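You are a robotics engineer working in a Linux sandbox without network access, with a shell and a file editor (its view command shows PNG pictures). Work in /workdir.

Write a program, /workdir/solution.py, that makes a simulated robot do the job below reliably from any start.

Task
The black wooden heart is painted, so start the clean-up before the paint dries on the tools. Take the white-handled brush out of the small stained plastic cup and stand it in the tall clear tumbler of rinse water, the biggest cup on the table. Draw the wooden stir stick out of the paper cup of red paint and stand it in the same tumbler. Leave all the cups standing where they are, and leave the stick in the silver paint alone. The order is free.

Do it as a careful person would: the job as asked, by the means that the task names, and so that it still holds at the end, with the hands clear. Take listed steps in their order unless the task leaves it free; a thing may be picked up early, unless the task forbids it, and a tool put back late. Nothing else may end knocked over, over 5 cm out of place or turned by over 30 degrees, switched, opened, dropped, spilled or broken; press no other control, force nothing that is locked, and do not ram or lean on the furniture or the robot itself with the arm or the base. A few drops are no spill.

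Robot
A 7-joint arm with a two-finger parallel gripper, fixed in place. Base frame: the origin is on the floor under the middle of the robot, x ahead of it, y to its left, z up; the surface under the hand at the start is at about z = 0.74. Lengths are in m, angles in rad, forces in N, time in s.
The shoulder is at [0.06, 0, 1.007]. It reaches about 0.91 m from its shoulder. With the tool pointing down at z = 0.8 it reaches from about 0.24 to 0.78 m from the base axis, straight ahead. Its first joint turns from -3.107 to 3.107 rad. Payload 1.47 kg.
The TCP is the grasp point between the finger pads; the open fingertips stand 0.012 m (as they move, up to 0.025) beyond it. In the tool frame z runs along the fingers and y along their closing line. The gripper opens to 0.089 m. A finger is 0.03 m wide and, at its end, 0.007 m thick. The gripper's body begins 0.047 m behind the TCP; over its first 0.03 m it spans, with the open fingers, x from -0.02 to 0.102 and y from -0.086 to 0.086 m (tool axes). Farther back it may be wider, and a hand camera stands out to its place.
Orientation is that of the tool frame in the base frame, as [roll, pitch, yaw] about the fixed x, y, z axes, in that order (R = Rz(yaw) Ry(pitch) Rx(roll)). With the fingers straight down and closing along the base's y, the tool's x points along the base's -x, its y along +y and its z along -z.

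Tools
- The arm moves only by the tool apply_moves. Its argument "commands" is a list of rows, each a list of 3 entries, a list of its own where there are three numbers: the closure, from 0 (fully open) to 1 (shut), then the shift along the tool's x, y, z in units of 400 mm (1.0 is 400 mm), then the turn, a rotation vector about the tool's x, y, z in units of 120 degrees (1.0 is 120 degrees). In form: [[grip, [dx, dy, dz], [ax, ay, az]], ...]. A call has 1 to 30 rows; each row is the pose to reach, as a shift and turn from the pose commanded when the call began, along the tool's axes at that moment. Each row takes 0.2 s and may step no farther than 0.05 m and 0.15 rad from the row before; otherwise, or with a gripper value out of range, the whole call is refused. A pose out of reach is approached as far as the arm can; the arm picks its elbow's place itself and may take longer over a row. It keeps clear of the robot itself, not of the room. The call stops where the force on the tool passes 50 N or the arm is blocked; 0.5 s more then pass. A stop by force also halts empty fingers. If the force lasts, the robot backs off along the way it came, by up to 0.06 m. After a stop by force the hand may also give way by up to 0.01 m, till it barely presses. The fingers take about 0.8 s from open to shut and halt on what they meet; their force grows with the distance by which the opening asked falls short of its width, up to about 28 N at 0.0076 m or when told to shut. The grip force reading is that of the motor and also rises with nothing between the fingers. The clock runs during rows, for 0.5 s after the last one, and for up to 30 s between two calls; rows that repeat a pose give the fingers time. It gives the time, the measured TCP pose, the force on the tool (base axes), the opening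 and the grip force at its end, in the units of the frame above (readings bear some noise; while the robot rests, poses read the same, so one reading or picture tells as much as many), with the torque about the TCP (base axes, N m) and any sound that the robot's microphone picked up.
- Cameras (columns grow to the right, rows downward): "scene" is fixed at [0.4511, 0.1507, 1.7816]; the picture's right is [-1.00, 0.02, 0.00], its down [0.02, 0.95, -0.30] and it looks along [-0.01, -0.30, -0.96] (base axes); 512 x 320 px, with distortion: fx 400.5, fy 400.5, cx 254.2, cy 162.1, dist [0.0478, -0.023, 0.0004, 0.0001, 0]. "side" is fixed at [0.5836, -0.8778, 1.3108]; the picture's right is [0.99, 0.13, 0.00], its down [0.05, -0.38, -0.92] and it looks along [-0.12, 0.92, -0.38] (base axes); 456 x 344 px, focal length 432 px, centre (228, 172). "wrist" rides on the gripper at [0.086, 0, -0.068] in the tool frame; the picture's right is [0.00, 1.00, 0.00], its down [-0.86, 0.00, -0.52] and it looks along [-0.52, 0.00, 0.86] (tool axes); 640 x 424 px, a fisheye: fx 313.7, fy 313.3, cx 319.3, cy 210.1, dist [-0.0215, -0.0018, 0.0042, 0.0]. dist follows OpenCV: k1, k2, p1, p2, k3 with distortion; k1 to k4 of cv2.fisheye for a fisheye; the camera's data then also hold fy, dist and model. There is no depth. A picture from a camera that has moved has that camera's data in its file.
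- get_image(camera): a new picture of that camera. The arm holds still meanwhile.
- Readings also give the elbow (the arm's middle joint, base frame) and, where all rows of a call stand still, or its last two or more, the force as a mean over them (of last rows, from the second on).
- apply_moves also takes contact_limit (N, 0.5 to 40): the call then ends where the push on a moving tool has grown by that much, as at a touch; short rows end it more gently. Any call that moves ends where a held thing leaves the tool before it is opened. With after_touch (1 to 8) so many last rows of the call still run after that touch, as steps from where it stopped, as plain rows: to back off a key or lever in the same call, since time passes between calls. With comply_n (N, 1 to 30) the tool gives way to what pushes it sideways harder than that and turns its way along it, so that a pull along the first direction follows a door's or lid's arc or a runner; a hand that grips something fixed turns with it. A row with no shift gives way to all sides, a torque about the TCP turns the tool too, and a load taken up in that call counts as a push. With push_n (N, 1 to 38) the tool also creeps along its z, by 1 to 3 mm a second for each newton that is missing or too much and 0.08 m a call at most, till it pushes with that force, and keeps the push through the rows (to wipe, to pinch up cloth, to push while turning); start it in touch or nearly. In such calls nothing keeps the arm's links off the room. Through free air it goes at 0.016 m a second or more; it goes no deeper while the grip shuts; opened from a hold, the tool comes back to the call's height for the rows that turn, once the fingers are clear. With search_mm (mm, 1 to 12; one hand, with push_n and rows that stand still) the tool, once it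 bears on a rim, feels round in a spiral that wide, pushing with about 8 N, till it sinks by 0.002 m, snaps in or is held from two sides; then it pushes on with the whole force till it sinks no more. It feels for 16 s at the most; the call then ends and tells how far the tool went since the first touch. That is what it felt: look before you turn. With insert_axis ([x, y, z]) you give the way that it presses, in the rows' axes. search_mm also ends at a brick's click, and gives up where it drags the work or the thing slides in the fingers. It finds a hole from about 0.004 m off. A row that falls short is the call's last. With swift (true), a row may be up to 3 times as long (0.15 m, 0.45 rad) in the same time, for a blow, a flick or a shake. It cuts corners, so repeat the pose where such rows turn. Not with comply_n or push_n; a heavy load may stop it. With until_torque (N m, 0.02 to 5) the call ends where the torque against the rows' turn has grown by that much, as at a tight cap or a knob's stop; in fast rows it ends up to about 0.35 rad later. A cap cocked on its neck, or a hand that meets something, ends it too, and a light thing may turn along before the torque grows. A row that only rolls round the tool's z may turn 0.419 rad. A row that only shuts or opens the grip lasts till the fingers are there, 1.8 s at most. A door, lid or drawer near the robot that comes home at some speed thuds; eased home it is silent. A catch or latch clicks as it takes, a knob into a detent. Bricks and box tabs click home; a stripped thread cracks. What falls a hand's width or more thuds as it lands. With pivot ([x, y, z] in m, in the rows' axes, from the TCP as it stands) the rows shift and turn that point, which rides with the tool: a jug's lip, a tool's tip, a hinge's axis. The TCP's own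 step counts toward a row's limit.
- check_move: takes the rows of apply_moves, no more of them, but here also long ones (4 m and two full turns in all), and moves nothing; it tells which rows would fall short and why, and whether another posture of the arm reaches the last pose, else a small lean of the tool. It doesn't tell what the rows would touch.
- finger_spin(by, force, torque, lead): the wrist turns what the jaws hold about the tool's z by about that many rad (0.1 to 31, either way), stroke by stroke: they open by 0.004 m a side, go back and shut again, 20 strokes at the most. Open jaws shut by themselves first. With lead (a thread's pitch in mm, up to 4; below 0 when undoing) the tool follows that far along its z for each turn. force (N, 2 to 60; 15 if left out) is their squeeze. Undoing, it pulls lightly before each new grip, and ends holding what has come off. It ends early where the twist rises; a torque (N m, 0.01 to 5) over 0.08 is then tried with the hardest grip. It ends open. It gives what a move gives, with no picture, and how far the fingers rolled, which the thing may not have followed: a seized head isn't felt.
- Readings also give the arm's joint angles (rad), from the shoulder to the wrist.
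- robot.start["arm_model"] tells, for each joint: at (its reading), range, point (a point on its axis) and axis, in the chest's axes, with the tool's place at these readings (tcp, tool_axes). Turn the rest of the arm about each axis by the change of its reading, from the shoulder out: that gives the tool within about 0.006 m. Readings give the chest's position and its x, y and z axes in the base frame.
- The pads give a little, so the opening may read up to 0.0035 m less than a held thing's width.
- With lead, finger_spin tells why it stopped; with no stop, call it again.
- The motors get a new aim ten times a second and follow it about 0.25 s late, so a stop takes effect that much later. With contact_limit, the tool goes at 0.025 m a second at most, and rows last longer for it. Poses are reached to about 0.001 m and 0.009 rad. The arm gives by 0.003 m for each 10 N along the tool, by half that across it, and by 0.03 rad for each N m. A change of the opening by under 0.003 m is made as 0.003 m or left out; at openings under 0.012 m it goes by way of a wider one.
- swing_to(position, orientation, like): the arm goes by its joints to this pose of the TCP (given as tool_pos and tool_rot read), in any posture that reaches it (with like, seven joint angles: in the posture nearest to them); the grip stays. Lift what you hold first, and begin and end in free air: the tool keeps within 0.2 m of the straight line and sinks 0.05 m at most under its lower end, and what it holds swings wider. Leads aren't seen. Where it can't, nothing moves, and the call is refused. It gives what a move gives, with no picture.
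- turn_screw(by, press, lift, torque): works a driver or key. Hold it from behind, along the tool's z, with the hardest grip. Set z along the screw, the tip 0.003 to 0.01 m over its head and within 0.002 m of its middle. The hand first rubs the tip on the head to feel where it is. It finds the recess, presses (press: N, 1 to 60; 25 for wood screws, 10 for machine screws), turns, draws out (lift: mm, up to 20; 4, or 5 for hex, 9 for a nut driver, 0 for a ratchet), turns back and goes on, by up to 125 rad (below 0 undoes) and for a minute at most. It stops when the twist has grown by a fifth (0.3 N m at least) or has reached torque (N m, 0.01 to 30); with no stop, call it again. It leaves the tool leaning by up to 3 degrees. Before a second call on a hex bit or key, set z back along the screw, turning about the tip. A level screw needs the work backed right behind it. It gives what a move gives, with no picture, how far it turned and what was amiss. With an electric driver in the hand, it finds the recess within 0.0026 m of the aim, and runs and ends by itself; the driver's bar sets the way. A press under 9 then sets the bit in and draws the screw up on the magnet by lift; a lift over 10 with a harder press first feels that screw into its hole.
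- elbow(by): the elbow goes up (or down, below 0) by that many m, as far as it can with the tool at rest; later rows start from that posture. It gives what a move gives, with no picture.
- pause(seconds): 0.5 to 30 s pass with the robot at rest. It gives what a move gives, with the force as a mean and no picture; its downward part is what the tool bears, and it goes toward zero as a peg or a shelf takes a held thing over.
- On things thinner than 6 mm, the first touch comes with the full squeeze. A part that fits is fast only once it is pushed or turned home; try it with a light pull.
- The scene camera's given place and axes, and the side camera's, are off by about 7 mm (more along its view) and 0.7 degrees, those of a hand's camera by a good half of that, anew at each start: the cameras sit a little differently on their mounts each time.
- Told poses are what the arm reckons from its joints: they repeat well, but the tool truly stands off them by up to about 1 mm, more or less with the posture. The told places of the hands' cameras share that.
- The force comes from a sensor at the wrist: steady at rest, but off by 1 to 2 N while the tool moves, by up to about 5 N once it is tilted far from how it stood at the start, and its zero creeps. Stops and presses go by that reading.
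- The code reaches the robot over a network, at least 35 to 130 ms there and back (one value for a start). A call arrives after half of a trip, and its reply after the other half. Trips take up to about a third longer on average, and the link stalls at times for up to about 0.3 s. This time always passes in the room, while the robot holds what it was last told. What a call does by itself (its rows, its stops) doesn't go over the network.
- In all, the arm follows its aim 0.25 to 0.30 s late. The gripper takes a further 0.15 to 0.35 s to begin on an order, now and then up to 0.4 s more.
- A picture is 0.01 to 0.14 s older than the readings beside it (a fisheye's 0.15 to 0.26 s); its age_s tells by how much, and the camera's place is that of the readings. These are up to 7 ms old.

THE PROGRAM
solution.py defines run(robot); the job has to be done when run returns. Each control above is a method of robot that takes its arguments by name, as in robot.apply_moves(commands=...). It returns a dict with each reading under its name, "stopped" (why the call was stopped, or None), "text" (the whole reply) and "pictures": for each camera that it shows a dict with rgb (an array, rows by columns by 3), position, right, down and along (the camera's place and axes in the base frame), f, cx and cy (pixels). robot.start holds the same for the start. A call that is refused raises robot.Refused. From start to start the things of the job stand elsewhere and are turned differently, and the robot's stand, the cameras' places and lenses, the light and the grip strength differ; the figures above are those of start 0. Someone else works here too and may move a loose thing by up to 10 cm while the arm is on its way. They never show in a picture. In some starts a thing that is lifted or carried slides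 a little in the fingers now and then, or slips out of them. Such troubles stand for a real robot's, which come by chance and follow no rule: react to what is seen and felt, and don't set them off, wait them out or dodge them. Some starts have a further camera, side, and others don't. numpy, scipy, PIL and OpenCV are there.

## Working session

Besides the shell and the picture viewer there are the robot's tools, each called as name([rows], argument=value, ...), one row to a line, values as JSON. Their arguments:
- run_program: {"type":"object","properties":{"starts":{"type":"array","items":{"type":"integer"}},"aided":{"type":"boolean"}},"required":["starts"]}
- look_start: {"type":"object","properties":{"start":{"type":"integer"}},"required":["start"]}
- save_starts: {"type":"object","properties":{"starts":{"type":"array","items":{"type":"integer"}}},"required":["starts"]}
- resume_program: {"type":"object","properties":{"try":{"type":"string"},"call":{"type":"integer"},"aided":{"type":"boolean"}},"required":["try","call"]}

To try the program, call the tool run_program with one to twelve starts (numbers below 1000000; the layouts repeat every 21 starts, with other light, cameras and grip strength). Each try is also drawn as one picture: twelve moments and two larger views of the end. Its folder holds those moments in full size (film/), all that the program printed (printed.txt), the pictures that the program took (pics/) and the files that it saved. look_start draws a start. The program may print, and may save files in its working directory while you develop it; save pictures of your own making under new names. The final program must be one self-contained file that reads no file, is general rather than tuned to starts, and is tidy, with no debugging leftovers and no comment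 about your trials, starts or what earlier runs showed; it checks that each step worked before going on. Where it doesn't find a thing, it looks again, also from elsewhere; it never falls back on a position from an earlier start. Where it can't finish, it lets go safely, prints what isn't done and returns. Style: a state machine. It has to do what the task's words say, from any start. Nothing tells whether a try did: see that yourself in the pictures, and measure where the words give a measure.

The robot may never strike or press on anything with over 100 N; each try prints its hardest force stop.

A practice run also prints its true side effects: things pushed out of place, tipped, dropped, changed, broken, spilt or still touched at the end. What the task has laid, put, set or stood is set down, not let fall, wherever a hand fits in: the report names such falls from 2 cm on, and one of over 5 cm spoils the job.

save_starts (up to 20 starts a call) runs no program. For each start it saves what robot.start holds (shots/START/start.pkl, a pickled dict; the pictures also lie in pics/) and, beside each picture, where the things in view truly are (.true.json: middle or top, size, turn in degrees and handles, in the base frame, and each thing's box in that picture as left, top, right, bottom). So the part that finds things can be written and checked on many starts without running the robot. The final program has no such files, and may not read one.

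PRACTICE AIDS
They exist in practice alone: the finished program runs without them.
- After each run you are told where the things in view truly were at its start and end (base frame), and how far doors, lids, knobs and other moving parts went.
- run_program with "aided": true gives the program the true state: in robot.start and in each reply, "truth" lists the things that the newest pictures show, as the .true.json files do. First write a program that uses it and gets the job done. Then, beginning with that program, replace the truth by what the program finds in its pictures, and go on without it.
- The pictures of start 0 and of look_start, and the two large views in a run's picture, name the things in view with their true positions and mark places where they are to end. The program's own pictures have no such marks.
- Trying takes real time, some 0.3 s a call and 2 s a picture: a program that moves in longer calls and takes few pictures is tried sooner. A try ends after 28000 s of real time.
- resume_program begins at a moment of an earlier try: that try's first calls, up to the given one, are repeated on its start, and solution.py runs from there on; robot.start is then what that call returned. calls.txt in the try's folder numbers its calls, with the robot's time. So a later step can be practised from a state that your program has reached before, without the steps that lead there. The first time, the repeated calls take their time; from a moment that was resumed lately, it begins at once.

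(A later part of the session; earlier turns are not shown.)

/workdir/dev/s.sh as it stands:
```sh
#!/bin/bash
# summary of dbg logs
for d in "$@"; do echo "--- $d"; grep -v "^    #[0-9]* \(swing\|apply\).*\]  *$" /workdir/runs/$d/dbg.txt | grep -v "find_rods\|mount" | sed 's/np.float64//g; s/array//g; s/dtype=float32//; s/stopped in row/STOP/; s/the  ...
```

run_program(starts=[152,153,154,155,156,157,158,160], aided=true)

```text
start 152: the program ran to its end; ended at 84 s after 47 calls; force stops 0; side effects: none; picture: runs/041_start152/film.png
truly, at the start (base frame, m): art brush middle [0.872, -0.067, 0.814], turned 179.0 degrees; rinse cup middle [0.383, -0.243, 0.795], turned 125.0 degrees; red stir stick middle [0.627, -0.154, 0.791], turned -20.0 degrees; pearl paint flip lid middle [0.607, -0.298, 0.836], turned to -0.0 degrees (shut 0.0, open 150.0); pearl paint cap middle [0.607, -0.298, 0.824], turned -5.0 degrees; gold paint flip lid middle [0.582, -0.354, 0.836], turned to -0.0 degrees (shut 0.0, open 150.0); gold paint cap middle [0.582, -0.354, 0.824], turned -1.0 degrees; red paint tube middle [0.673, -0.04, 0.83], turned 173.0 degrees; red paint cup middle [0.635, -0.139, 0.768], turned -6.0 degrees; pearl paint bottle middle [0.607, -0.298, 0.784], turned -5.0 degrees; gold paint bottle middle [0.582, -0.354, 0.784], turned -1.0 degrees
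truly, at the end (base frame, m): art brush middle [0.872, -0.067, 0.814], turned 179.0 degrees; rinse cup middle [0.383, -0.243, 0.795], turned 125.0 degrees; red stir stick middle [0.452, -0.252, 0.741], turned -46.0 degrees; pearl paint flip lid middle [0.607, -0.298, 0.836], turned to -0.0 degrees (shut 0.0, open 150.0); gold paint flip lid middle [0.582, -0.354, 0.836], turned to -0.0 degrees (shut 0.0, open 150.0); pearl paint cap middle [0.607, -0.298, 0.824], turned -5.0 degrees; gold paint cap middle [0.582, -0.354, 0.824], turned -1.0 degrees; pearl paint bottle middle [0.607, -0.298, 0.784], turned -5.0 degrees; gold paint bottle middle [0.582, -0.354, 0.784], turned -1.0 degrees; red paint cup middle [0.635, -0.134, 0.768], turned -2.0 degrees; gold paint cup middle [0.697, -0.158, 0.768], turned -10.0 degrees; red paint tube middle [0.673, -0.04, 0.83], turned 173.0 degrees; portion cup middle [0.744, -0.371, 0.766], turned 161.0 degrees; texture paste tube middle [0.73, -0.011, 0.837], turned 169.0 degrees; tube cap middle [0.673, -0.04, 0.751], turned 173.0 degrees; silver stir stick middle [0.782, -0.096, 0.791], turned 87.0 degrees
truly, parts that move: pearl paint flip lid turns from 0 (shut) to 150 (open) degrees: -0 at the start, -0 to -0 on the way, -0 at the end; gold paint flip lid turns from 0 (shut) to 150 (open) degrees: -0 at the start, -0 to -0 on the way, -0 at the end
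The stir stick slipped out of the fingers; looking for it.
Leaving the stir stick: it is out of reach.
NOT DONE: the stir stick is not seen standing in the tumbler.
NOT DONE: the brush is not seen standing in the tumbler.

start 153: the program ran to its end; ended at 183 s after 90 calls; force stops 0; side effects: none; picture: runs/041_start153/film.png
truly, at the start (base frame, m): art brush middle [0.822, -0.017, 0.814], turned 179.0 degrees; rinse cup middle [0.366, -0.083, 0.795], turned -12.0 degrees; red stir stick middle [0.577, -0.104, 0.791], turned -20.0 degrees; red paint tube middle [0.623, 0.01, 0.83], turned 173.0 degrees; texture paste tube middle [0.68, 0.039, 0.837], turned 169.0 degrees
truly, at the end (base frame, m): art brush middle [0.822, -0.017, 0.814], turned 179.0 degrees; rinse cup middle [0.366, -0.083, 0.795], turned -12.0 degrees; red stir stick middle [0.364, -0.085, 0.79], turned -60.0 degrees; pearl paint flip lid middle [0.557, -0.248, 0.836], turned to -0.0 degrees (shut 0.0, open 150.0); pearl paint cap middle [0.557, -0.248, 0.824], turned -5.0 degrees; gold paint flip lid middle [0.532, -0.304, 0.836], turned to -0.0 degrees (shut 0.0, open 150.0); gold paint cap middle [0.532, -0.304, 0.824], turned -1.0 degrees; red paint cup middle [0.586, -0.089, 0.768], turned -6.0 degrees; pearl paint bottle middle [0.557, -0.248, 0.784], turned -5.0 degrees; gold paint bottle middle [0.532, -0.304, 0.784], turned -1.0 degrees; red paint tube middle [0.623, 0.01, 0.83], turned 173.0 degrees; gold paint cup middle [0.647, -0.108, 0.768], turned -10.0 degrees
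truly, parts that move: pearl paint flip lid turns from 0 (shut) to 150 (open) degrees: -0 at the start, -0 to -0 on the way, -0 at the end; gold paint flip lid turns from 0 (shut) to 150 (open) degrees: -0 at the start, -0 to -0 on the way, -0 at the end
The stir stick slipped out of the fingers; looking for it.
The stir stick stands in the tumbler.
NOT DONE: the brush is not seen standing in the tumbler.

start 154: the program ran to its end; ended at 252 s after 121 calls; force stops 0; side effects: red stick was dropped, not set down; picture: runs/041_start154/film.png
truly, at the start (base frame, m): art brush middle [0.822, -0.067, 0.814], turned 179.0 degrees; rinse cup middle [0.374, -0.069, 0.795], turned 3.0 degrees; red stir stick middle [0.577, -0.154, 0.791], turned -20.0 degrees; pearl paint flip lid middle [0.557, -0.298, 0.836], turned to -0.0 degrees (shut 0.0, open 150.0); gold paint flip lid middle [0.532, -0.354, 0.836], turned to -0.0 degrees (shut 0.0, open 150.0); pearl paint cap middle [0.557, -0.298, 0.824], turned -5.0 degrees; gold paint cap middle [0.532, -0.354, 0.824], turned -1.0 degrees; pearl paint bottle middle [0.557, -0.298, 0.784], turned -5.0 degrees; gold paint bottle middle [0.532, -0.354, 0.784], turned -1.0 degrees; red paint cup middle [0.585, -0.139, 0.768], turned -6.0 degrees; red paint tube middle [0.623, -0.04, 0.83], turned 173.0 degrees; gold paint cup middle [0.647, -0.158, 0.768], turned -10.0 degrees
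truly, at the end (base frame, m): art brush middle [0.822, -0.067, 0.814], turned 179.0 degrees; rinse cup middle [0.374, -0.069, 0.795], turned 3.0 degrees; red stir stick middle [0.372, -0.07, 0.79], turned 125.0 degrees; pearl paint flip lid middle [0.557, -0.298, 0.836], turned to -0.0 degrees (shut 0.0, open 150.0); red paint tube middle [0.623, -0.04, 0.83], turned 173.0 degrees; pearl paint cap middle [0.557, -0.298, 0.824], turned -5.0 degrees; red paint cup middle [0.585, -0.138, 0.768], turned -5.0 degrees; gold paint flip lid middle [0.532, -0.354, 0.836], turned to -0.0 degrees (shut 0.0, open 150.0); gold paint cap middle [0.532, -0.354, 0.824], turned -1.0 degrees; pearl paint bottle middle [0.557, -0.298, 0.784], turned -5.0 degrees; texture paste tube middle [0.68, -0.011, 0.837], turned 169.0 degrees; tube cap middle [0.623, -0.04, 0.751], turned 173.0 degrees; gold paint bottle middle [0.532, -0.354, 0.784], turned -1.0 degrees; gold paint cup middle [0.647, -0.158, 0.768], turned -10.0 degrees
truly, parts that move: pearl paint flip lid turns from 0 (shut) to 150 (open) degrees: -0 at the start, -0 to -0 on the way, -0 at the end; gold paint flip lid turns from 0 (shut) to 150 (open) degrees: -0 at the start, -0 to -0 on the way, -0 at the end
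The stir stick slipped out of the fingers; looking for it.
The stir stick slipped out of the fingers; looking for it.
The stir stick stands in the tumbler.
NOT DONE: the brush is not seen standing in the tumbler.

start 155: the program ran to its end; ended at 184 s after 98 calls; force stops 0; side effects: none; picture: runs/041_start155/film.png
truly, at the start (base frame, m): art brush middle [0.872, -0.017, 0.814], turned 179.0 degrees; rinse cup middle [0.399, -0.092, 0.795], turned -33.0 degrees; red stir stick middle [0.627, -0.104, 0.791], turned -20.0 degrees; red paint tube middle [0.673, 0.01, 0.83], turned 173.0 degrees
truly, at the end (base frame, m): art brush middle [0.872, -0.017, 0.814], turned 179.0 degrees; rinse cup middle [0.399, -0.092, 0.795], turned -33.0 degrees; red stir stick middle [0.396, -0.093, 0.79], turned -44.0 degrees; pearl paint flip lid middle [0.607, -0.248, 0.836], turned to -0.0 degrees (shut 0.0, open 150.0); pearl paint cap middle [0.607, -0.248, 0.824], turned -5.0 degrees; gold paint flip lid middle [0.582, -0.304, 0.836], turned to -0.0 degrees (shut 0.0, open 150.0); gold paint cap middle [0.582, -0.304, 0.824], turned -1.0 degrees; pearl paint bottle middle [0.607, -0.248, 0.784], turned -5.0 degrees; gold paint bottle middle [0.582, -0.304, 0.784], turned -1.0 degrees; red paint cup middle [0.635, -0.089, 0.768], turned -6.0 degrees; red paint tube middle [0.673, 0.01, 0.83], turned 173.0 degrees; gold paint cup middle [0.697, -0.108, 0.768], turned -10.0 degrees; tube cap middle [0.673, 0.01, 0.751], turned 173.0 degrees; texture paste tube middle [0.73, 0.039, 0.837], turned 169.0 degrees
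truly, parts that move: pearl paint flip lid turns from 0 (shut) to 150 (open) degrees: -0 at the start, -0 to -0 on the way, -0 at the end; gold paint flip lid turns from 0 (shut) to 150 (open) degrees: -0 at the start, -0 to -0 on the way, -0 at the end
The stir stick slipped out of the fingers; looking for it.
The stir stick stands in the tumbler.
NOT DONE: the brush is not seen standing in the tumbler.

start 156: the program ran to its end; ended at 406 s after 208 calls; force stops 0; side effects: red stick was dropped, not set down; picture: runs/041_start156/film.png
truly, at the start (base frame, m): art brush middle [0.822, -0.017, 0.814], turned 179.0 degrees; rinse cup middle [0.266, -0.061, 0.795], turned 17.0 degrees; red stir stick middle [0.577, -0.104, 0.791], turned -20.0 degrees; gold paint flip lid middle [0.532, -0.304, 0.836], turned to -0.0 degrees (shut 0.0, open 150.0); gold paint cap middle [0.532, -0.304, 0.824], turned -1.0 degrees; pearl paint flip lid middle [0.557, -0.248, 0.836], turned to -0.0 degrees (shut 0.0, open 150.0); pearl paint cap middle [0.557, -0.248, 0.824], turned -5.0 degrees; gold paint bottle middle [0.532, -0.304, 0.784], turned -1.0 degrees; pearl paint bottle middle [0.557, -0.248, 0.784], turned -5.0 degrees
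truly, at the end (base frame, m): art brush middle [0.822, -0.017, 0.814], turned 179.0 degrees; rinse cup middle [0.266, -0.061, 0.795], turned 17.0 degrees; red stir stick middle [0.526, -0.083, 0.741], turned 137.0 degrees; pearl paint flip lid middle [0.557, -0.248, 0.836], turned to -0.0 degrees (shut 0.0, open 150.0); pearl paint cap middle [0.557, -0.248, 0.824], turned -5.0 degrees; red paint cup middle [0.585, -0.089, 0.768], turned -6.0 degrees; red paint tube middle [0.623, 0.01, 0.83], turned 173.0 degrees; gold paint flip lid middle [0.532, -0.304, 0.836], turned to -0.0 degrees (shut 0.0, open 150.0); gold paint cap middle [0.532, -0.304, 0.824], turned -1.0 degrees
truly, parts that move: gold paint flip lid turns from 0 (shut) to 150 (open) degrees: -0 at the start, -0 to -0 on the way, -0 at the end; pearl paint flip lid turns from 0 (shut) to 150 (open) degrees: -0 at the start, -0 to -0 on the way, -0 at the end
The stir stick slipped out of the fingers; looking for it.
The stir stick slipped out of the fingers; looking for it.
The stir stick slipped out of the fingers; looking for it.
The stir stick slipped out of the fingers; looking for it.
The stir stick slipped out of the fingers; looking for it.
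Leaving the stir stick: too many attempts.
NOT DONE: the stir stick is not seen standing in the tumbler.
NOT DONE: the brush is not seen standing in the tumbler.

start 157: the program ran to its end; ended at 172 s after 90 calls; force stops 0; side effects: none; picture: runs/041_start157/film.png
truly, at the start (base frame, m): art brush middle [0.872, -0.067, 0.814], turned 179.0 degrees; rinse cup middle [0.48, -0.072, 0.795], turned -118.0 degrees; red stir stick middle [0.627, -0.154, 0.791], turned -20.0 degrees; gold paint flip lid middle [0.582, -0.354, 0.836], turned to -0.0 degrees (shut 0.0, open 150.0); pearl paint flip lid middle [0.607, -0.298, 0.836], turned to -0.0 degrees (shut 0.0, open 150.0); gold paint cap middle [0.582, -0.354, 0.824], turned -1.0 degrees
truly, at the end (base frame, m): art brush middle [0.872, -0.067, 0.814], turned 179.0 degrees; rinse cup middle [0.48, -0.072, 0.795], turned -118.0 degrees; red stir stick middle [0.475, -0.071, 0.79], turned -31.0 degrees; pearl paint flip lid middle [0.607, -0.298, 0.836], turned to -0.0 degrees (shut 0.0, open 150.0); pearl paint cap middle [0.607, -0.298, 0.824], turned -5.0 degrees; red paint tube middle [0.673, -0.04, 0.83], turned 173.0 degrees; red paint cup middle [0.636, -0.139, 0.768], turned -6.0 degrees; gold paint flip lid middle [0.582, -0.354, 0.836], turned to -0.0 degrees (shut 0.0, open 150.0); gold paint cap middle [0.582, -0.354, 0.824], turned -1.0 degrees; pearl paint bottle middle [0.607, -0.298, 0.784], turned -5.0 degrees; texture paste tube middle [0.73, -0.011, 0.837], turned 169.0 degrees; gold paint cup middle [0.697, -0.158, 0.768], turned -10.0 degrees; tube cap middle [0.673, -0.04, 0.751], turned 173.0 degrees; gold paint bottle middle [0.582, -0.354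, 0.784], turned -1.0 degrees; silver stir stick middle [0.782, -0.096, 0.791], turned 87.0 degrees; tube cap middle [0.73, -0.011, 0.754], turned 169.0 degrees
truly, parts that move: gold paint flip lid turns from 0 (shut) to 150 (open) degrees: -0 at the start, -0 to -0 on the way, -0 at the end; pearl paint flip lid turns from 0 (shut) to 150 (open) degrees: -0 at the start, -0 to -0 on the way, -0 at the end
The stir stick slipped out of the fingers; looking for it.
The stir stick stands in the tumbler.
NOT DONE: the brush is not seen standing in the tumbler.

start 158: the program ran to its end; ended at 183 s after 92 calls; force stops 0; side effects: none; picture: runs/041_start158/film.png
truly, at the start (base frame, m): art brush middle [0.822, -0.017, 0.814], turned 179.0 degrees; rinse cup middle [0.285, -0.042, 0.795], turned 9.0 degrees; red stir stick middle [0.577, -0.104, 0.791], turned -20.0 degrees; gold paint flip lid middle [0.532, -0.304, 0.836], turned to -0.0 degrees (shut 0.0, open 150.0); gold paint cap middle [0.532, -0.304, 0.824], turned -1.0 degrees; pearl paint flip lid middle [0.557, -0.248, 0.836], turned to -0.0 degrees (shut 0.0, open 150.0); pearl paint cap middle [0.557, -0.248, 0.824], turned -5.0 degrees; gold paint bottle middle [0.532, -0.304, 0.784], turned -1.0 degrees; pearl paint bottle middle [0.557, -0.248, 0.784], turned -5.0 degrees
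truly, at the end (base frame, m): art brush middle [0.822, -0.017, 0.814], turned 179.0 degrees; rinse cup middle [0.285, -0.042, 0.795], turned 9.0 degrees; red stir stick middle [0.282, -0.044, 0.79], turned 95.0 degrees; red paint tube middle [0.623, 0.01, 0.83], turned 173.0 degrees; red paint cup middle [0.585, -0.087, 0.768], turned -4.0 degrees; pearl paint flip lid middle [0.557, -0.248, 0.836], turned to -0.0 degrees (shut 0.0, open 150.0); pearl paint cap middle [0.557, -0.248, 0.824], turned -5.0 degrees
truly, parts that move: gold paint flip lid turns from 0 (shut) to 150 (open) degrees: -0 at the start, -0 to -0 on the way, -0 at the end; pearl paint flip lid turns from 0 (shut) to 150 (open) degrees: -0 at the start, -0 to -0 on the way, -0 at the end
The stir stick slipped out of the fingers; looking for it.
The stir stick stands in the tumbler.
NOT DONE: the brush is not seen standing in the tumbler.

start 160: the program ran to its end; ended at 186 s after 101 calls; force stops 0; side effects: none; picture: runs/041_start160/film.png
truly, at the start (base frame, m): art brush middle [0.822, -0.017, 0.814], turned 179.0 degrees; rinse cup middle [0.287, -0.147, 0.795], turned -66.0 degrees; red stir stick middle [0.577, -0.104, 0.791], turned -20.0 degrees; gold paint flip lid middle [0.532, -0.304, 0.836], turned to -0.0 degrees (shut 0.0, open 150.0); gold paint cap middle [0.532, -0.304, 0.824], turned -1.0 degrees; pearl paint flip lid middle [0.557, -0.248, 0.836], turned to -0.0 degrees (shut 0.0, open 150.0); pearl paint cap middle [0.557, -0.248, 0.824], turned -5.0 degrees; gold paint bottle middle [0.532, -0.304, 0.784], turned -1.0 degrees; pearl paint bottle middle [0.557, -0.248, 0.784], turned -5.0 degrees
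truly, at the end (base frame, m): art brush middle [0.822, -0.017, 0.814], turned 179.0 degrees; rinse cup middle [0.287, -0.147, 0.795], turned -66.0 degrees; red stir stick middle [0.284, -0.148, 0.79], turned -58.0 degrees; pearl paint flip lid middle [0.557, -0.248, 0.836], turned to -0.0 degrees (shut 0.0, open 150.0); pearl paint cap middle [0.557, -0.248, 0.824], turned -5.0 degrees; gold paint flip lid middle [0.532, -0.304, 0.836], turned to -0.0 degrees (shut 0.0, open 150.0); gold paint cap middle [0.532, -0.304, 0.824], turned -1.0 degrees; red paint cup middle [0.585, -0.089, 0.768], turned -6.0 degrees; pearl paint bottle middle [0.557, -0.248, 0.784], turned -5.0 degrees; red paint tube middle [0.623, 0.01, 0.83], turned 173.0 degrees; gold paint bottle middle [0.532, -0.304, 0.784], turned -1.0 degrees
truly, parts that move: gold paint flip lid turns from 0 (shut) to 150 (open) degrees: -0 at the start, -0 to -0 on the way, -0 at the end; pearl paint flip lid turns from 0 (shut) to 150 (open) degrees: -0 at the start, -0 to -0 on the way, -0 at the end
The stir stick slipped out of the fingers; looking for it.
The stir stick stands in the tumbler.
NOT DONE: the brush is not seen standing in the tumbler.
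```

```bash
cd /workdir; grep -c "== drag" runs/041_*/dbg.txt; W=210 dev/s.sh 041_start156 041_start154 | grep -v "follow_tumbler\|find_shift" | head -230
```

```text
runs/041_start152/dbg.txt:2
runs/041_start153/dbg.txt:2
runs/041_start154/dbg.txt:1
runs/041_start155/dbg.txt:1
runs/041_start156/dbg.txt:3
runs/041_start157/dbg.txt:1
runs/041_start158/dbg.txt:1
runs/041_start160/dbg.txt:1
--- 041_start156
== survey stir stick 0.0
 find_rod 12.6s ('stir stick', '0.70 mid [ 0.577 -0.105 0.786] ax [-0.27 -0.52 0.81] err [-0. -0.0011 -0.0051]')
 find_rod 8.5s ('brush', '0.58 mid [ 0.82 -0.017 0.812] ax [-0.01 0.46 0.89] err [-0.0023 -0.0003 -0.0021]')
 find_tumblers 3.3s ([0.6, 0.27, 0.23], ([ 0.266, -0.064, 0.74 ]), ([ 0. , -0.003]))
== locate stir stick 9.1
 find_rod 3.2s ('stir stick', '0.76 mid [ 0.576 -0.104 0.789] ax [-0.25 -0.52 0.82] err [-0.0012 0.0004 -0.002 ]')
== approach stir stick 25.6
 pick z [ 0.1835 0.3877 -0.9033] x [0.3864 0.8165 0.429 ] slant 10.0
== grasp stir stick 32.9
== draw stir stick 37.0
== carry stir stick 40.8
HOOK slip stir stick 0.25
{'name': 'red stir stick', 'centre': [0.442, -0.185, 0.741], 'size': [0.01, 0.002, 0.114], 'yaw': -6.0, 'tilt': 90, 'foot_top_z': [0.74, 0.742]} [ 0.266 -0.064 0.74 ]
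== confirm stir stick 47.7
 find_standing 2.4s ('stir stick', None)
== survey stir stick 55.9
 find_rod 10.6s ('stir stick', '0.78 mid [ 0.442 -0.184 0.739] ax [-0.11 -0.99 -0.02] err [ 0.0002 0.0015 -0.0024]')
 find_rod 15.9s ('brush', '0.65 mid [ 0.82 -0.017 0.813] ax [0.03 0.5 0.86] err [-0.002 -0. -0.0012]')
 find_tumblers 7.1s ([0.57, 0.27, 0.26], ([ 0.266, -0.062, 0.74 ]), ([ 0. , -0.001]))
== locate stir stick 66.8
 find_rod 5.6s ('stir stick', '0.85 mid [ 0.441 -0.183 0.74 ] ax [-0.1 -1. -0.02] err [-0.0005 0.0015 -0.0007]')
== approach stir stick 84.3
 pick z [ 0.0844 0.8724 -0.4815] x [0.0464 0.4793 0.8764] slant 30.0
== grasp stir stick 102.6
 #56 apply 108.1 [0.4384, -0.2158, 0.7653] [-0.9, 0.8, 0.1, 1.7, 0.6, 1.5, -2.7] 0.0356 [-0.3, 0.3, -0.2] STOP 6: touch
== draw stir stick 109.7
 #58 apply 111.0 [0.438, -0.2156, 0.8098] [-0.9, 0.7, 0.1, 1.7, 0.6, 1.6, -2.6] 0.0 [0.0, 0.5, -1.2] STOP 5: the held thing left the tool; the commanded pose is now the measured one 
== confirm stir stick 111.0
 REFUSED swing_to it found no way there; nothing moved
 REFUSED swing_to it found no way there; nothing moved
 REFUSED swing_to it found no way there; nothing moved
 find_standing 2.2s ('stir stick', None)
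== survey stir stick 124.1
 find_rod 9.0s ('stir stick', '0.77 mid [ 0.457 -0.18 0.739] ax [-0.59 -0.81 -0.03] err [-0.0003 -0.0002 -0.0018]')
 find_rod 5.6s ('brush', '0.55 mid [ 0.825 -0.011 0.804] ax [0. 0.45 0.89] err [ 0.0027 0.0058 -0.0096]')
 find_tumblers 1.7s ([0.59, 0.26, 0.25], ([ 0.266, -0.062, 0.74 ]), ([ 0. , -0.001]))
== locate stir stick 134.3
 find_rod 1.9s ('stir stick', '0.86 mid [ 0.457 -0.179 0.741] ax [-0.59 -0.81 -0.01] err [-0.0003 0.0012 -0.0001]')
== approach stir stick 153.3
 pick z [ 0.0844 0.8724 -0.4815] x [0.0464 0.4793 0.8764] slant 41.0
== drag stir stick 153.3
 #87 apply 172.6 [0.4348, -0.2148, 0.7703] [-0.6, 0.2, 0.0, 2.5, 0.9, 0.3, -1.7] 0.0 [-0.7, 0.9, 0.2] STOP 7: touch
== locate stir stick 174.9
 find_rod 1.2s ('stir stick', '0.86 mid [ 0.506 -0.155 0.741] ax [-0.59 -0.81 -0.01] err [ 0.0013 0.0016 -0.0003]')
== approach stir stick 183.1
 pick z [ 0.4211 0.574 -0.7023] x [0.4154 0.5662 0.7119] slant 45.0
== grasp stir stick 198.0
 #103 apply 203.3 [0.4864, -0.1815, 0.7685] [-0.8, 0.4, 0.1, 2.2, 1.0, 0.9, -2.5] 0.036 [-0.6, 1.2, -0.9] STOP 5: touch
== draw stir stick 204.9
 #105 apply 206.6 [0.4862, -0.1818, 0.8385] [-0.8, 0.3, 0.1, 2.2, 1.0, 1.0, -2.3] 0.0 [-0.6, 1.3, -1.1] STOP 7: the held thing left the tool; the commanded pose is now the measured one 
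== confirm stir stick 206.6
 find_standing 2.2s ('stir stick', None)
== survey stir stick 216.9
 find_rod 5.7s ('stir stick', '0.81 mid [ 0.498 -0.155 0.737] ax [-0.64 -0.76 -0. ] err [ 0.0009 0.0006 -0.0038]')
 find_rod 4.5s ('brush', '0.73 mid [ 0.821 -0.019 0.811] ax [0.03 0.51 0.86] err [-0.0009 -0.0022 -0.0034]')
 find_tumblers 1.4s ([0.57, 0.26, 0.23], ([ 0.266, -0.062, 0.74 ]), ([ 0. , -0.001]))
== locate stir stick 226.4
 find_rod 1.6s ('stir stick', '0.86 mid [ 0.498 -0.154 0.742] ax [-0.64 -0.77 -0.01] err [0.0009 0.0017 0.0007]')
== approach stir stick 242.6
 pick z [ 0.4211 0.574 -0.7023] x [0.4154 0.5662 0.7119] slant 45.0
== drag stir stick 242.6
 #131 apply 261.7 [0.4711, -0.1849, 0.7704] [-0.6, 0.3, 0.0, 2.3, 0.6, 0.6, -2.1] 0.0 [-0.2, 0.9, 0.5] STOP 7: touch
== locate stir stick 263.9
 find_rod 2.1s ('stir stick', '0.84 mid [ 0.522 -0.109 0.741] ax [-0.65 -0.76 -0.01] err [0.0011 0.0009 0.0002]')
== approach stir stick 272.0
 pick z [ 0.4606 0.5422 -0.7027] x [0.455 0.5356 0.7115] slant 45.0
== grasp stir stick 288.5
 #147 apply 293.8 [0.5013, -0.1348, 0.7685] [-0.6, 0.4, 0.0, 2.3, 1.2, 0.8, -2.5] 0.036 [-0.6, 0.9, -0.5] STOP 6: touch
== draw stir stick 295.4
 #150 apply 299.8 [0.444, -0.1198, 1.0525] [-0.6, -0.3, -0.1, 2.3, 0.8, 1.3, -1.8] 0.0 [-0.3, 1.2, -1.0] STOP 8: the held thing left the tool; the commanded pose is now the measured one 
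== confirm stir stick 299.8
 REFUSED swing_to it found no way there; nothing moved
 REFUSED swing_to it found no way there; nothing moved
 find_standing 2.1s ('stir stick', None)
== survey stir stick 309.5
 find_rod 6.2s ('stir stick', '0.74 mid [ 0.455 -0.048 0.739] ax [-0.69 -0.72 -0.02] err [ 0.0014 -0.0003 -0.0023]')
 find_rod 4.6s ('brush', '0.69 mid [ 0.82 -0.017 0.812] ax [0.02 0.5 0.87] err [-0.0019 0. -0.0019]')
 find_tumblers 1.5s ([0.57, 0.28, 0.25], ([ 0.266, -0.062, 0.74 ]), ([ 0. , -0.001]))
== locate stir stick 321.1
 find_rod 1.6s ('stir stick', '0.78 mid [ 0.455 -0.047 0.741] ax [-0.68 -0.73 -0.03] err [ 0.0007 0.0011 -0. ]')
== approach stir stick 337.2
 pick z [ 0.4606 0.5422 -0.7027] x [0.455 0.5356 0.7115] slant 46.0
== drag stir stick 337.2
 #178 apply 357.1 [0.4254, -0.0767, 0.7704] [-0.3, 0.1, -0.0, 2.6, 0.8, 0.5, -2.1] 0.0 [-0.2, 0.4, 0.6] STOP 8: touch
== locate stir stick 359.9
 find_rod 2.2s ('stir stick', '0.85 mid [ 0.53 -0.073 0.741] ax [-0.68 -0.74 -0. ] err [ 0.0009 0.0011 -0.0002]')
== approach stir stick 367.9
 pick z [ 0.4796 0.5208 -0.7063] x [0.4784 0.5195 0.7079] slant 45.0
== grasp stir stick 384.6
 #194 apply 390.0 [0.5074, -0.0977, 0.7684] [-0.5, 0.4, 0.0, 2.4, 1.4, 0.8, -2.5] 0.0364 [-0.6, 1.0, -0.1] STOP 6: touch
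== draw stir stick 391.6
 #196 apply 393.2 [0.507, -0.0968, 0.8335] [-0.5, 0.2, 0.0, 2.4, 1.2, 0.8, -2.3] 0.0 [-0.5, 1.1, -0.6] STOP 6: the held thing left the tool; the commanded pose is now the measured one 
== confirm stir stick 393.2
 REFUSED swing_to it found no way there; nothing moved
 REFUSED swing_to it found no way there; nothing moved
 REFUSED swing_to it found no way there; nothing moved
 find_standing 1.5s ('stir stick', None)
== choose brush 405.7
== locate brush 405.7
== choose 405.7
--- 041_start154
== survey stir stick 0.0
 find_rod 8.9s ('stir stick', '0.77 mid [ 0.577 -0.155 0.786] ax [-0.31 -0.46 0.83] err [ 0.0004 -0.0007 -0.0055]')
 find_rod 11.1s ('brush', '0.75 mid [ 0.822 -0.068 0.811] ax [0. 0.5 0.87] err [ 0.0001 -0.0009 -0.0025]')
 find_tumblers 4.1s ([0.53, 0.22, 0.2], ([ 0.372, -0.068, 0.74 ]), ([-0.002, 0.001]))
== locate stir stick 10.3
 find_rod 1.7s ('stir stick', '0.79 mid [ 0.576 -0.153 0.789] ax [-0.26 -0.51 0.82] err [-0.0013 0.0011 -0.0023]')
== approach stir stick 26.2
 pick z [ 0.1957 0.3807 -0.9037] x [0.4131 0.8038 0.4281] slant 10.0
== grasp stir stick 34.0
== draw stir stick 38.1
== carry stir stick 42.8
HOOK slip stir stick 0.55
{'name': 'red stir stick', 'centre': [0.402, -0.177, 0.741], 'size': [0.01, 0.002, 0.114], 'yaw': -24.0, 'tilt': 90, 'foot_top_z': [0.74, 0.742]} [ 0.372 -0.068 0.74 ]
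== confirm stir stick 49.9
 find_standing 1.6s ('stir stick', None)
== survey stir stick 58.6
 find_rod 24.3s ('stir stick', '0.81 mid [ 0.401 -0.175 0.738] ax [-0.41 -0.91 -0.02] err [-0.0007 0.0024 -0.0028]')
 find_rod 17.5s ('brush', '0.76 mid [ 0.822 -0.068 0.812] ax [0. 0.49 0.87] err [-0.0003 -0.0007 -0.0021]')
 find_tumblers 4.9s ([0.54, 0.22, 0.2], ([ 0.372, -0.068, 0.74 ]), ([-0.002, 0.001]))
== locate stir stick 69.9
 find_rod 1.9s ('stir stick', '0.87 mid [ 0.401 -0.176 0.74 ] ax [-0.41 -0.91 -0.03] err [-0.001 0.0014 -0.0013]')
== approach stir stick 91.1
 pick z [ 0.1957 0.3807 -0.9037] x [0.4131 0.8038 0.4281] slant 66.0
== drag stir stick 91.1
 #53 apply 114.4 [0.376, -0.2192, 0.7699] [-0.5, 0.3, -0.0, 2.3, -0.2, 0.9, 2.8] 0.0 [-0.3, -0.4, 1.2] STOP 8: touch
== locate stir stick 117.2
 find_rod 2.6s ('stir stick', '0.87 mid [ 0.473 -0.152 0.739] ax [-0.39 -0.92 -0.02] err [-0.0003 0.0019 -0.0019]')
== approach stir stick 128.6
 pick z [ 0.3061 0.7137 -0.63 ] x [0.2483 0.579 0.7766] slant 40.0
== grasp stir stick 146.1
 #69 apply 151.6 [0.4607, -0.1828, 0.7671] [-0.8, 0.5, 0.1, 2.1, 0.9, 1.1, -2.6] 0.0365 [0.3, -0.7, -0.5] STOP 7: touch
== draw stir stick 152.9
 #72 apply 157.2 [0.4045, -0.1586, 1.052] [-0.9, -0.1, -0.0, 2.1, 0.8, 1.7, -2.2] 0.0 [0.2, -0.7, -0.4] STOP 8: the held thing left the tool; the commanded pose is now the measured one 
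== confirm stir stick 157.2
 find_standing 1.6s ('stir stick', None)
== survey stir stick 168.6
 find_rod 4.7s ('stir stick', '0.79 mid [ 0.467 -0.12 0.738] ax [-0.24 -0.97 -0.02] err [ 0.0005 0.0033 -0.0025]')
 find_rod 3.5s ('brush', '0.78 mid [ 0.821 -0.067 0.814] ax [0. 0.49 0.87] err [-0.0006 -0.0001 -0.0002]')
 find_tumblers 1.2s ([0.54, 0.23, 0.2], ([ 0.372, -0.068, 0.74 ]), ([-0.002, 0.001]))
== locate stir stick 178.9
 find_rod 1.6s ('stir stick', '0.85 mid [ 0.466 -0.121 0.738] ax [-0.23 -0.97 -0. ] err [-0.0013 0.0023 -0.003 ]')
== approach stir stick 193.1
 pick z [ 0.2004 0.8428 -0.4995] x [0.1155 0.4859 0.8663] slant 30.0
== grasp stir stick 210.1
 #100 apply 215.2 [0.4589, -0.1534, 0.7653] [-0.8, 0.7, 0.0, 2.0, 0.8, 1.3, -2.7] 0.0361 [0.4, -0.9, -0.3] STOP 6: touch
== draw stir stick 216.8
== carry stir stick 221.9
 inhand middle true [-0.0053 0.0008 0.0397] est [-0.0071 -0.0002 0.0427]
 place z [-0.1196 -0.0688 -0.9904] x [ 0.8577 0.4953 -0.138 ] axis [-0.3244 -0.1873 0.9272] foot [0.0146 0.0084 0.012 ]
== lower stir stick 227.2
 inhand middle true [-0.0055 0.0005 0.0401] est [-0.0071 -0.0002 0.0427]
 inhand middle true [-0.0059 0.0005 0.0393] est [-0.0071 -0.0002 0.0427]
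== release stir stick 236.8
== confirm stir stick 240.0
 find_standing 1.6s ('stir stick', '0.77 mid [ 0.372 -0.068 0.79 ] ax [-0.53 -0.33 0.78] err [-0.0002 0.0017 -0.0005]')
== choose brush 252.1
== locate brush 252.1
== choose 252.1
```

View /workdir/runs/041_start156/film.png

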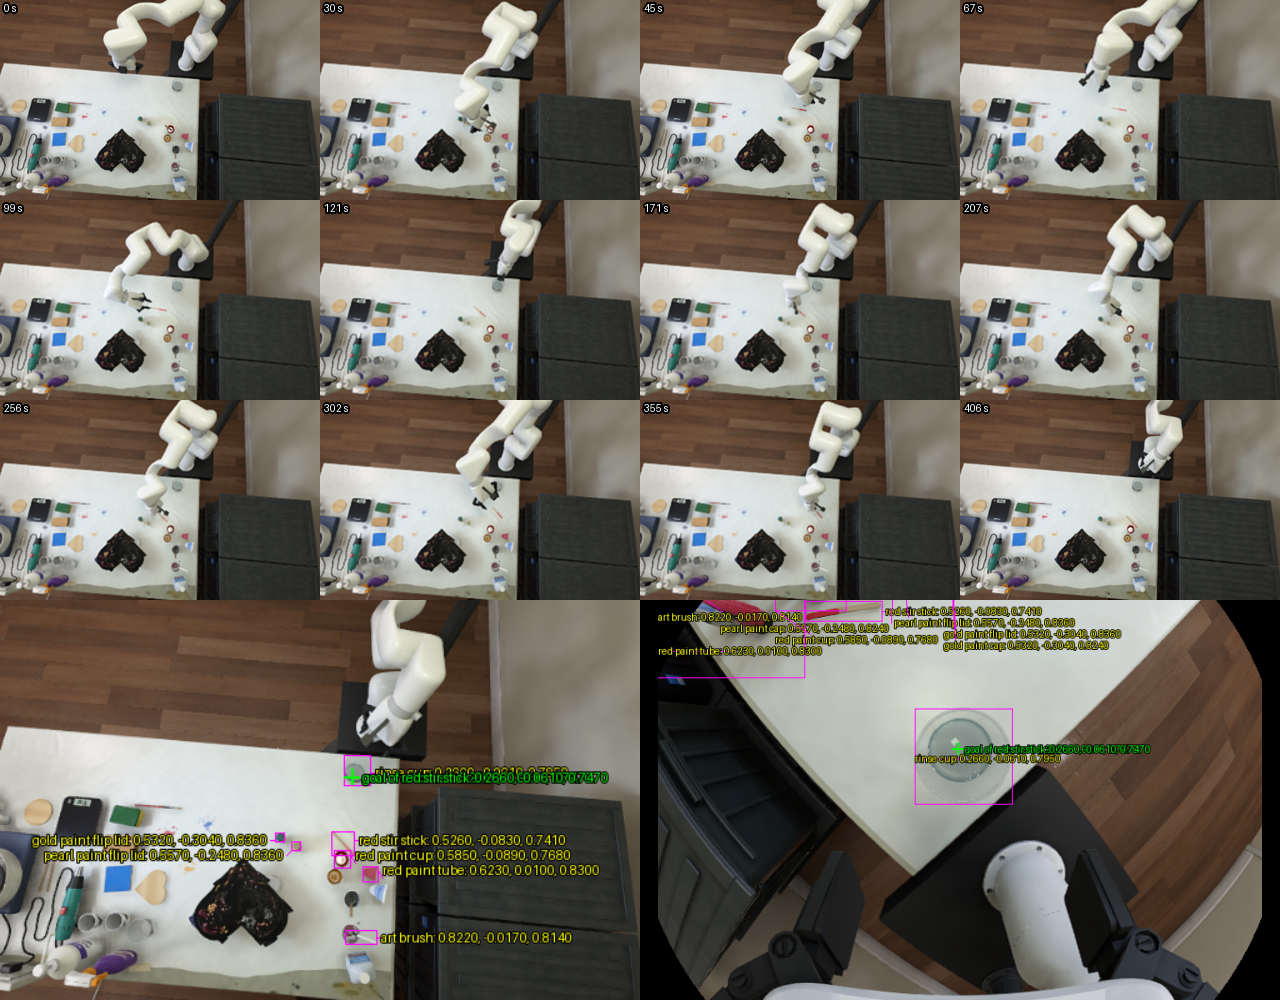

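```bash
cd /workdir; cat dev/pinch.py; ls runs/041_start156; for r in 153 154 155 156 157 158 160; do echo == $r; grep -A8 "== grasp" runs/041_start$r/dbg.txt | grep -B1 -A3 "as much as was asked" | sed 's/stopped in row.*//' | cut -c1-170; done
```

```text
import builtins
def run(robot):
    arm=Arm(robot); out=open('dbg.txt','w')
    def say(*a): builtins.print(*a,file=out,flush=True)
    def truth():
        for cam in ('wrist','scene'):
            tr=robot.get_image(camera=cam)['truth']; tr=tr['things'] if isinstance(tr,dict) else tr
            t=[t for t in tr if t['name']=='red stir stick']
            if t: break
        if not t: return None
        t=t[0]; az=np.radians(t['yaw']-90)
        return np.array(t['centre']),np.array([np.cos(az),np.sin(az),0]),t
    rng=np.random.default_rng(1)
    HOME=np.array([0.36,-0.40,0]); U0=np.array([-0.6,-0.8,0])
    for n,(slant,press,width,at) in enumerate(TRIALS):
        found=truth()
        if not found: say('lost'); return
        c,u,t=found
        if u@U0<0: u=-u
        def rot_for(u):
            s=np.radians(slant); z=-(u*np.cos(s)+UP*np.sin(s)); y=unit(np.cross(UP,u)); y=y*np.sign(y@arm.rot[:,1]); return frame(z,np.cross(y,z))
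        rot=rot_for(turn(UP,rng.normal()*0.025)@u)
        grip=c+u*(0.057-at)+rot[:,1]*rng.uniform(-0.003,0.003)
        tips=box_points(hand_boxes(0.01)[:6:5],1); g=at_height(grip,TABLE+0.003-(tips@rot[2]).min())
        arm.set_opening(0.03)
        arm.move([(g+0.02*UP,rot)],step=0.03); arm.move([(g,rot)],step=0.01)
        arm.move([(g-0.01*UP,rot)],step=0.001,contact_limit=2.5)
        if press: arm.move([(arm.pos-press*UP,rot)],step=0.001)
        arm.set_opening(width); p=arm.pos.copy()
        r=arm.reading; line=[slant,press,width,at,c[:2],t['yaw'],t['tilt'],'z',r['tool_pos'][2],'w',r['grip_width'],'gf',r['gripper_force'],'F',r['ft_force'][2],'|']
        held=lambda: arm.width>0.0085
        arm.move([(p+0.012*UP,rot)],step=0.012); line.append(arm.width)
        if held():
            p=at_height(HOME,p[2]); rot=rot_for(U0); arm.move([(p+0.012*UP,rot)],step=0.04); line.append(arm.width)
        for k in range(3 if n else 0):
            if not held(): break
            arm.move([(p+0.035*UP,rot),(p+0.012*UP,rot)]*3,step=0.04); line.append(arm.width)
        if held():
            arm.move([(p+0.002*UP,rot)],step=0.005)
        say(*line)
        arm.set_opening(0.03); arm.move([(arm.pos+0.05*UP,arm.rot)],step=0.03)
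TRIALS=[(70,0,0,.024)]+[(70,0,0,.024),(70,0.002,0,.024),(70,0.005,0,.024),(45,0,0,.024),(45,0.002,0,.024),(78,0.002,0,.024)]*9
calls.txt
dbg.txt
film
film.png
log.pkl
pics
printed.txt
solution.py
== 153
    #68 apply 144.9 [0.5043, -0.175, 0.772] [-0.6, 0.3, 0.1, 2.3, 1.0, 0.5, 1.0] 0.0357 [-0.2, -0.7, 0.3]  
    #69 apply 146.6 [0.5044, -0.1752, 0.7687] [-0.6, 0.3, 0.1, 2.3, 1.0, 0.5, 1.0] 0.0357 [-0.1, -0.8, 0.9] 
    #70 apply 148.2 [0.5042, -0.1751, 0.7691] [-0.6, 0.3, 0.1, 2.3, 1.0, 0.5, 1.0] 0.0096 [-0.6, -0.1, 1.7]  
== draw stir stick 148.2
    #71 apply 150.3 [0.5051, -0.1743, 0.8468] [-0.6, 0.1, 0.0, 2.3, 0.8, 0.7, 1.2] 0.0096 [-0.3, -0.8, 0.4]  
== 154
    #68 apply 149.6 [0.4598, -0.182, 0.7706] [-0.8, 0.5, 0.0, 2.1, 0.9, 1.1, -2.6] 0.0365 [0.7, -0.7, -0.3]  
    #69 apply 151.6 [0.4607, -0.1828, 0.7671] [-0.8, 0.5, 0.1, 2.1, 0.9, 1.1, -2.6] 0.0365 [0.3, -0.7, -0.5] 
    #70 apply 152.9 [0.4609, -0.1829, 0.7675] [-0.8, 0.5, 0.1, 2.1, 0.9, 1.1, -2.6] 0.0095 [0.9, -1.1, 0.6]  
== draw stir stick 152.9
    #71 apply 155.0 [0.4593, -0.1809, 0.8444] [-0.8, 0.3, 0.0, 2.1, 0.8, 1.3, -2.5] 0.0095 [0.2, -0.9, -0.7]  
--
    #99 apply 213.5 [0.459, -0.1532, 0.7681] [-0.8, 0.6, 0.0, 2.0, 0.8, 1.3, -2.7] 0.0361 [0.4, -0.9, -0.9]  
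    #100 apply 215.2 [0.4589, -0.1534, 0.7653] [-0.8, 0.7, 0.0, 2.0, 0.8, 1.3, -2.7] 0.0361 [0.4, -0.9, -0.3] 
    #101 apply 216.8 [0.4588, -0.1535, 0.7655] [-0.8, 0.7, 0.0, 2.0, 0.8, 1.3, -2.7] 0.0095 [0.3, -0.8, 0.4]  
== draw stir stick 216.8
    #102 apply 218.8 [0.4584, -0.1527, 0.8432] [-0.8, 0.5, 0.0, 2.0, 0.8, 1.4, -2.6] 0.0095 [0.4, -0.8, -0.9]  
== 155
    #76 apply 147.4 [0.5329, -0.1619, 0.771] [-0.7, 0.5, 0.1, 2.1, 1.2, 0.9, -2.4] 0.0358 [-0.4, -0.2, 0.2]  
    #77 apply 149.3 [0.5335, -0.1623, 0.7679] [-0.7, 0.5, 0.1, 2.1, 1.2, 0.9, -2.4] 0.0358 [-0.8, -0.6, 1.1] 
    #78 apply 150.9 [0.5335, -0.1624, 0.7682] [-0.7, 0.5, 0.1, 2.1, 1.2, 0.9, -2.4] 0.0096 [-0.4, -0.5, 1.5]  
== draw stir stick 150.9
    #79 apply 152.9 [0.5335, -0.1601, 0.8453] [-0.7, 0.3, 0.1, 2.2, 1.1, 0.9, -2.3] 0.0096 [-0.3, -0.1, 0.4]  
== 156
    #55 apply 106.3 [0.4389, -0.2164, 0.768] [-0.9, 0.8, 0.0, 1.7, 0.6, 1.5, -2.7] 0.0356 [0.1, 0.3, -0.9]  
    #56 apply 108.1 [0.4384, -0.2158, 0.7653] [-0.9, 0.8, 0.1, 1.7, 0.6, 1.5, -2.7] 0.0356 [-0.3, 0.3, -0.2] 
    #57 apply 109.7 [0.4385, -0.2159, 0.7655] [-0.9, 0.8, 0.1, 1.7, 0.6, 1.5, -2.7] 0.0096 [0.3, 0.3, -0.1]  
== draw stir stick 109.7
    #58 apply 111.0 [0.438, -0.2156, 0.8098] [-0.9, 0.7, 0.1, 1.7, 0.6, 1.6, -2.6] 0.0 [0.0, 0.5, -1.2] 
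--
    #102 apply 201.7 [0.4863, -0.1813, 0.7712] [-0.8, 0.4, 0.1, 2.2, 1.0, 0.9, -2.5] 0.036 [-0.6, 0.9, -0.9]  
    #103 apply 203.3 [0.4864, -0.1815, 0.7685] [-0.8, 0.4, 0.1, 2.2, 1.0, 0.9, -2.5] 0.036 [-0.6, 1.2, -0.9] 
    #104 apply 204.9 [0.4865, -0.1817, 0.7688] [-0.8, 0.4, 0.1, 2.2, 1.0, 0.9, -2.5] 0.0096 [-0.2, 0.9, 0.5]  
== draw stir stick 204.9
    #105 apply 206.6 [0.4862, -0.1818, 0.8385] [-0.8, 0.3, 0.1, 2.2, 1.0, 1.0, -2.3] 0.0 [-0.6, 1.3, -1.1] 
--
    #146 apply 292.0 [0.5012, -0.1345, 0.7718] [-0.6, 0.4, 0.0, 2.3, 1.2, 0.8, -2.5] 0.036 [-0.2, 1.3, -0.7]  
    #147 apply 293.8 [0.5013, -0.1348, 0.7685] [-0.6, 0.4, 0.0, 2.3, 1.2, 0.8, -2.5] 0.036 [-0.6, 0.9, -0.5] 
    #148 apply 295.4 [0.501, -0.134, 0.7687] [-0.6, 0.4, 0.0, 2.3, 1.3, 0.8, -2.5] 0.0096 [0.4, 0.8, 1.9]  
== draw stir stick 295.4
    #149 apply 297.4 [0.5009, -0.1338, 0.8455] [-0.6, 0.2, 0.0, 2.3, 1.1, 0.9, -2.3] 0.0096 [-0.2, 1.1, -0.7]  
--
    #193 apply 388.2 [0.5077, -0.0973, 0.7713] [-0.5, 0.3, 0.0, 2.4, 1.4, 0.8, -2.5] 0.0364 [-0.3, 1.4, -0.8]  
    #194 apply 390.0 [0.5074, -0.0977, 0.7684] [-0.5, 0.4, 0.0, 2.4, 1.4, 0.8, -2.5] 0.0364 [-0.6, 1.0, -0.1] 
    #195 apply 391.6 [0.5074, -0.0979, 0.7688] [-0.5, 0.4, 0.0, 2.4, 1.4, 0.8, -2.5] 0.0096 [-0.1, 1.1, 0.8]  
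== draw stir stick 391.6
    #196 apply 393.2 [0.507, -0.0968, 0.8335] [-0.5, 0.2, 0.0, 2.4, 1.2, 0.8, -2.3] 0.0 [-0.5, 1.1, -0.6] 
== 157
    #68 apply 135.4 [0.5155, -0.2274, 0.7703] [-0.8, 0.6, 0.1, 2.0, 1.0, 1.0, -2.4] 0.0361 [1.0, 0.0, -0.3]  
    #69 apply 137.1 [0.5154, -0.2276, 0.7683] [-0.8, 0.6, 0.1, 2.0, 1.0, 1.0, -2.4] 0.0361 [1.0, 0.2, 0.3] 
    #70 apply 138.7 [0.5153, -0.2278, 0.7687] [-0.8, 0.6, 0.1, 2.0, 1.0, 1.0, -2.4] 0.0097 [0.8, -0.3, 1.0]  
== draw stir stick 138.7
    #71 apply 140.7 [0.5172, -0.2238, 0.8456] [-0.8, 0.4, 0.1, 2.0, 0.9, 1.1, -2.3] 0.0097 [1.1, 0.1, -0.4]  
== 158
    #68 apply 145.6 [0.4873, -0.0882, 0.7713] [-0.5, 0.3, -0.0, 2.4, 1.4, 0.8, -2.6] 0.0365 [-1.3, -1.2, 0.0]  
    #69 apply 147.2 [0.4871, -0.0888, 0.7684] [-0.5, 0.3, -0.0, 2.4, 1.4, 0.8, -2.6] 0.0365 [-1.3, -1.4, 0.1] 
    #70 apply 148.8 [0.4871, -0.0889, 0.7689] [-0.5, 0.3, -0.0, 2.4, 1.4, 0.8, -2.6] 0.0097 [-1.0, -1.4, 1.6]  
== draw stir stick 148.8
    #71 apply 150.9 [0.4865, -0.0878, 0.845] [-0.5, 0.1, -0.0, 2.5, 1.2, 0.8, -2.3] 0.0097 [-1.0, -1.2, -0.2]  
== 160
    #73 apply 147.5 [0.4077, -0.2177, 0.7695] [-0.9, 0.7, 0.0, 1.9, 0.6, 1.4, -2.7] 0.0356 [-0.4, 0.6, -0.4]  
    #74 apply 149.0 [0.4078, -0.2178, 0.7668] [-0.9, 0.7, 0.0, 1.9, 0.6, 1.4, -2.7] 0.0356 [-1.0, 0.6, 0.0] 
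    #75 apply 150.4 [0.4079, -0.2179, 0.767] [-0.9, 0.7, 0.0, 1.9, 0.6, 1.4, -2.7] 0.0097 [-0.5, 0.7, 0.5]  
== draw stir stick 150.4
    #76 apply 152.4 [0.4081, -0.2157, 0.8441] [-0.9, 0.5, 0.0, 1.9, 0.6, 1.5, -2.6] 0.0097 [-0.4, 0.7, -0.6]  
```

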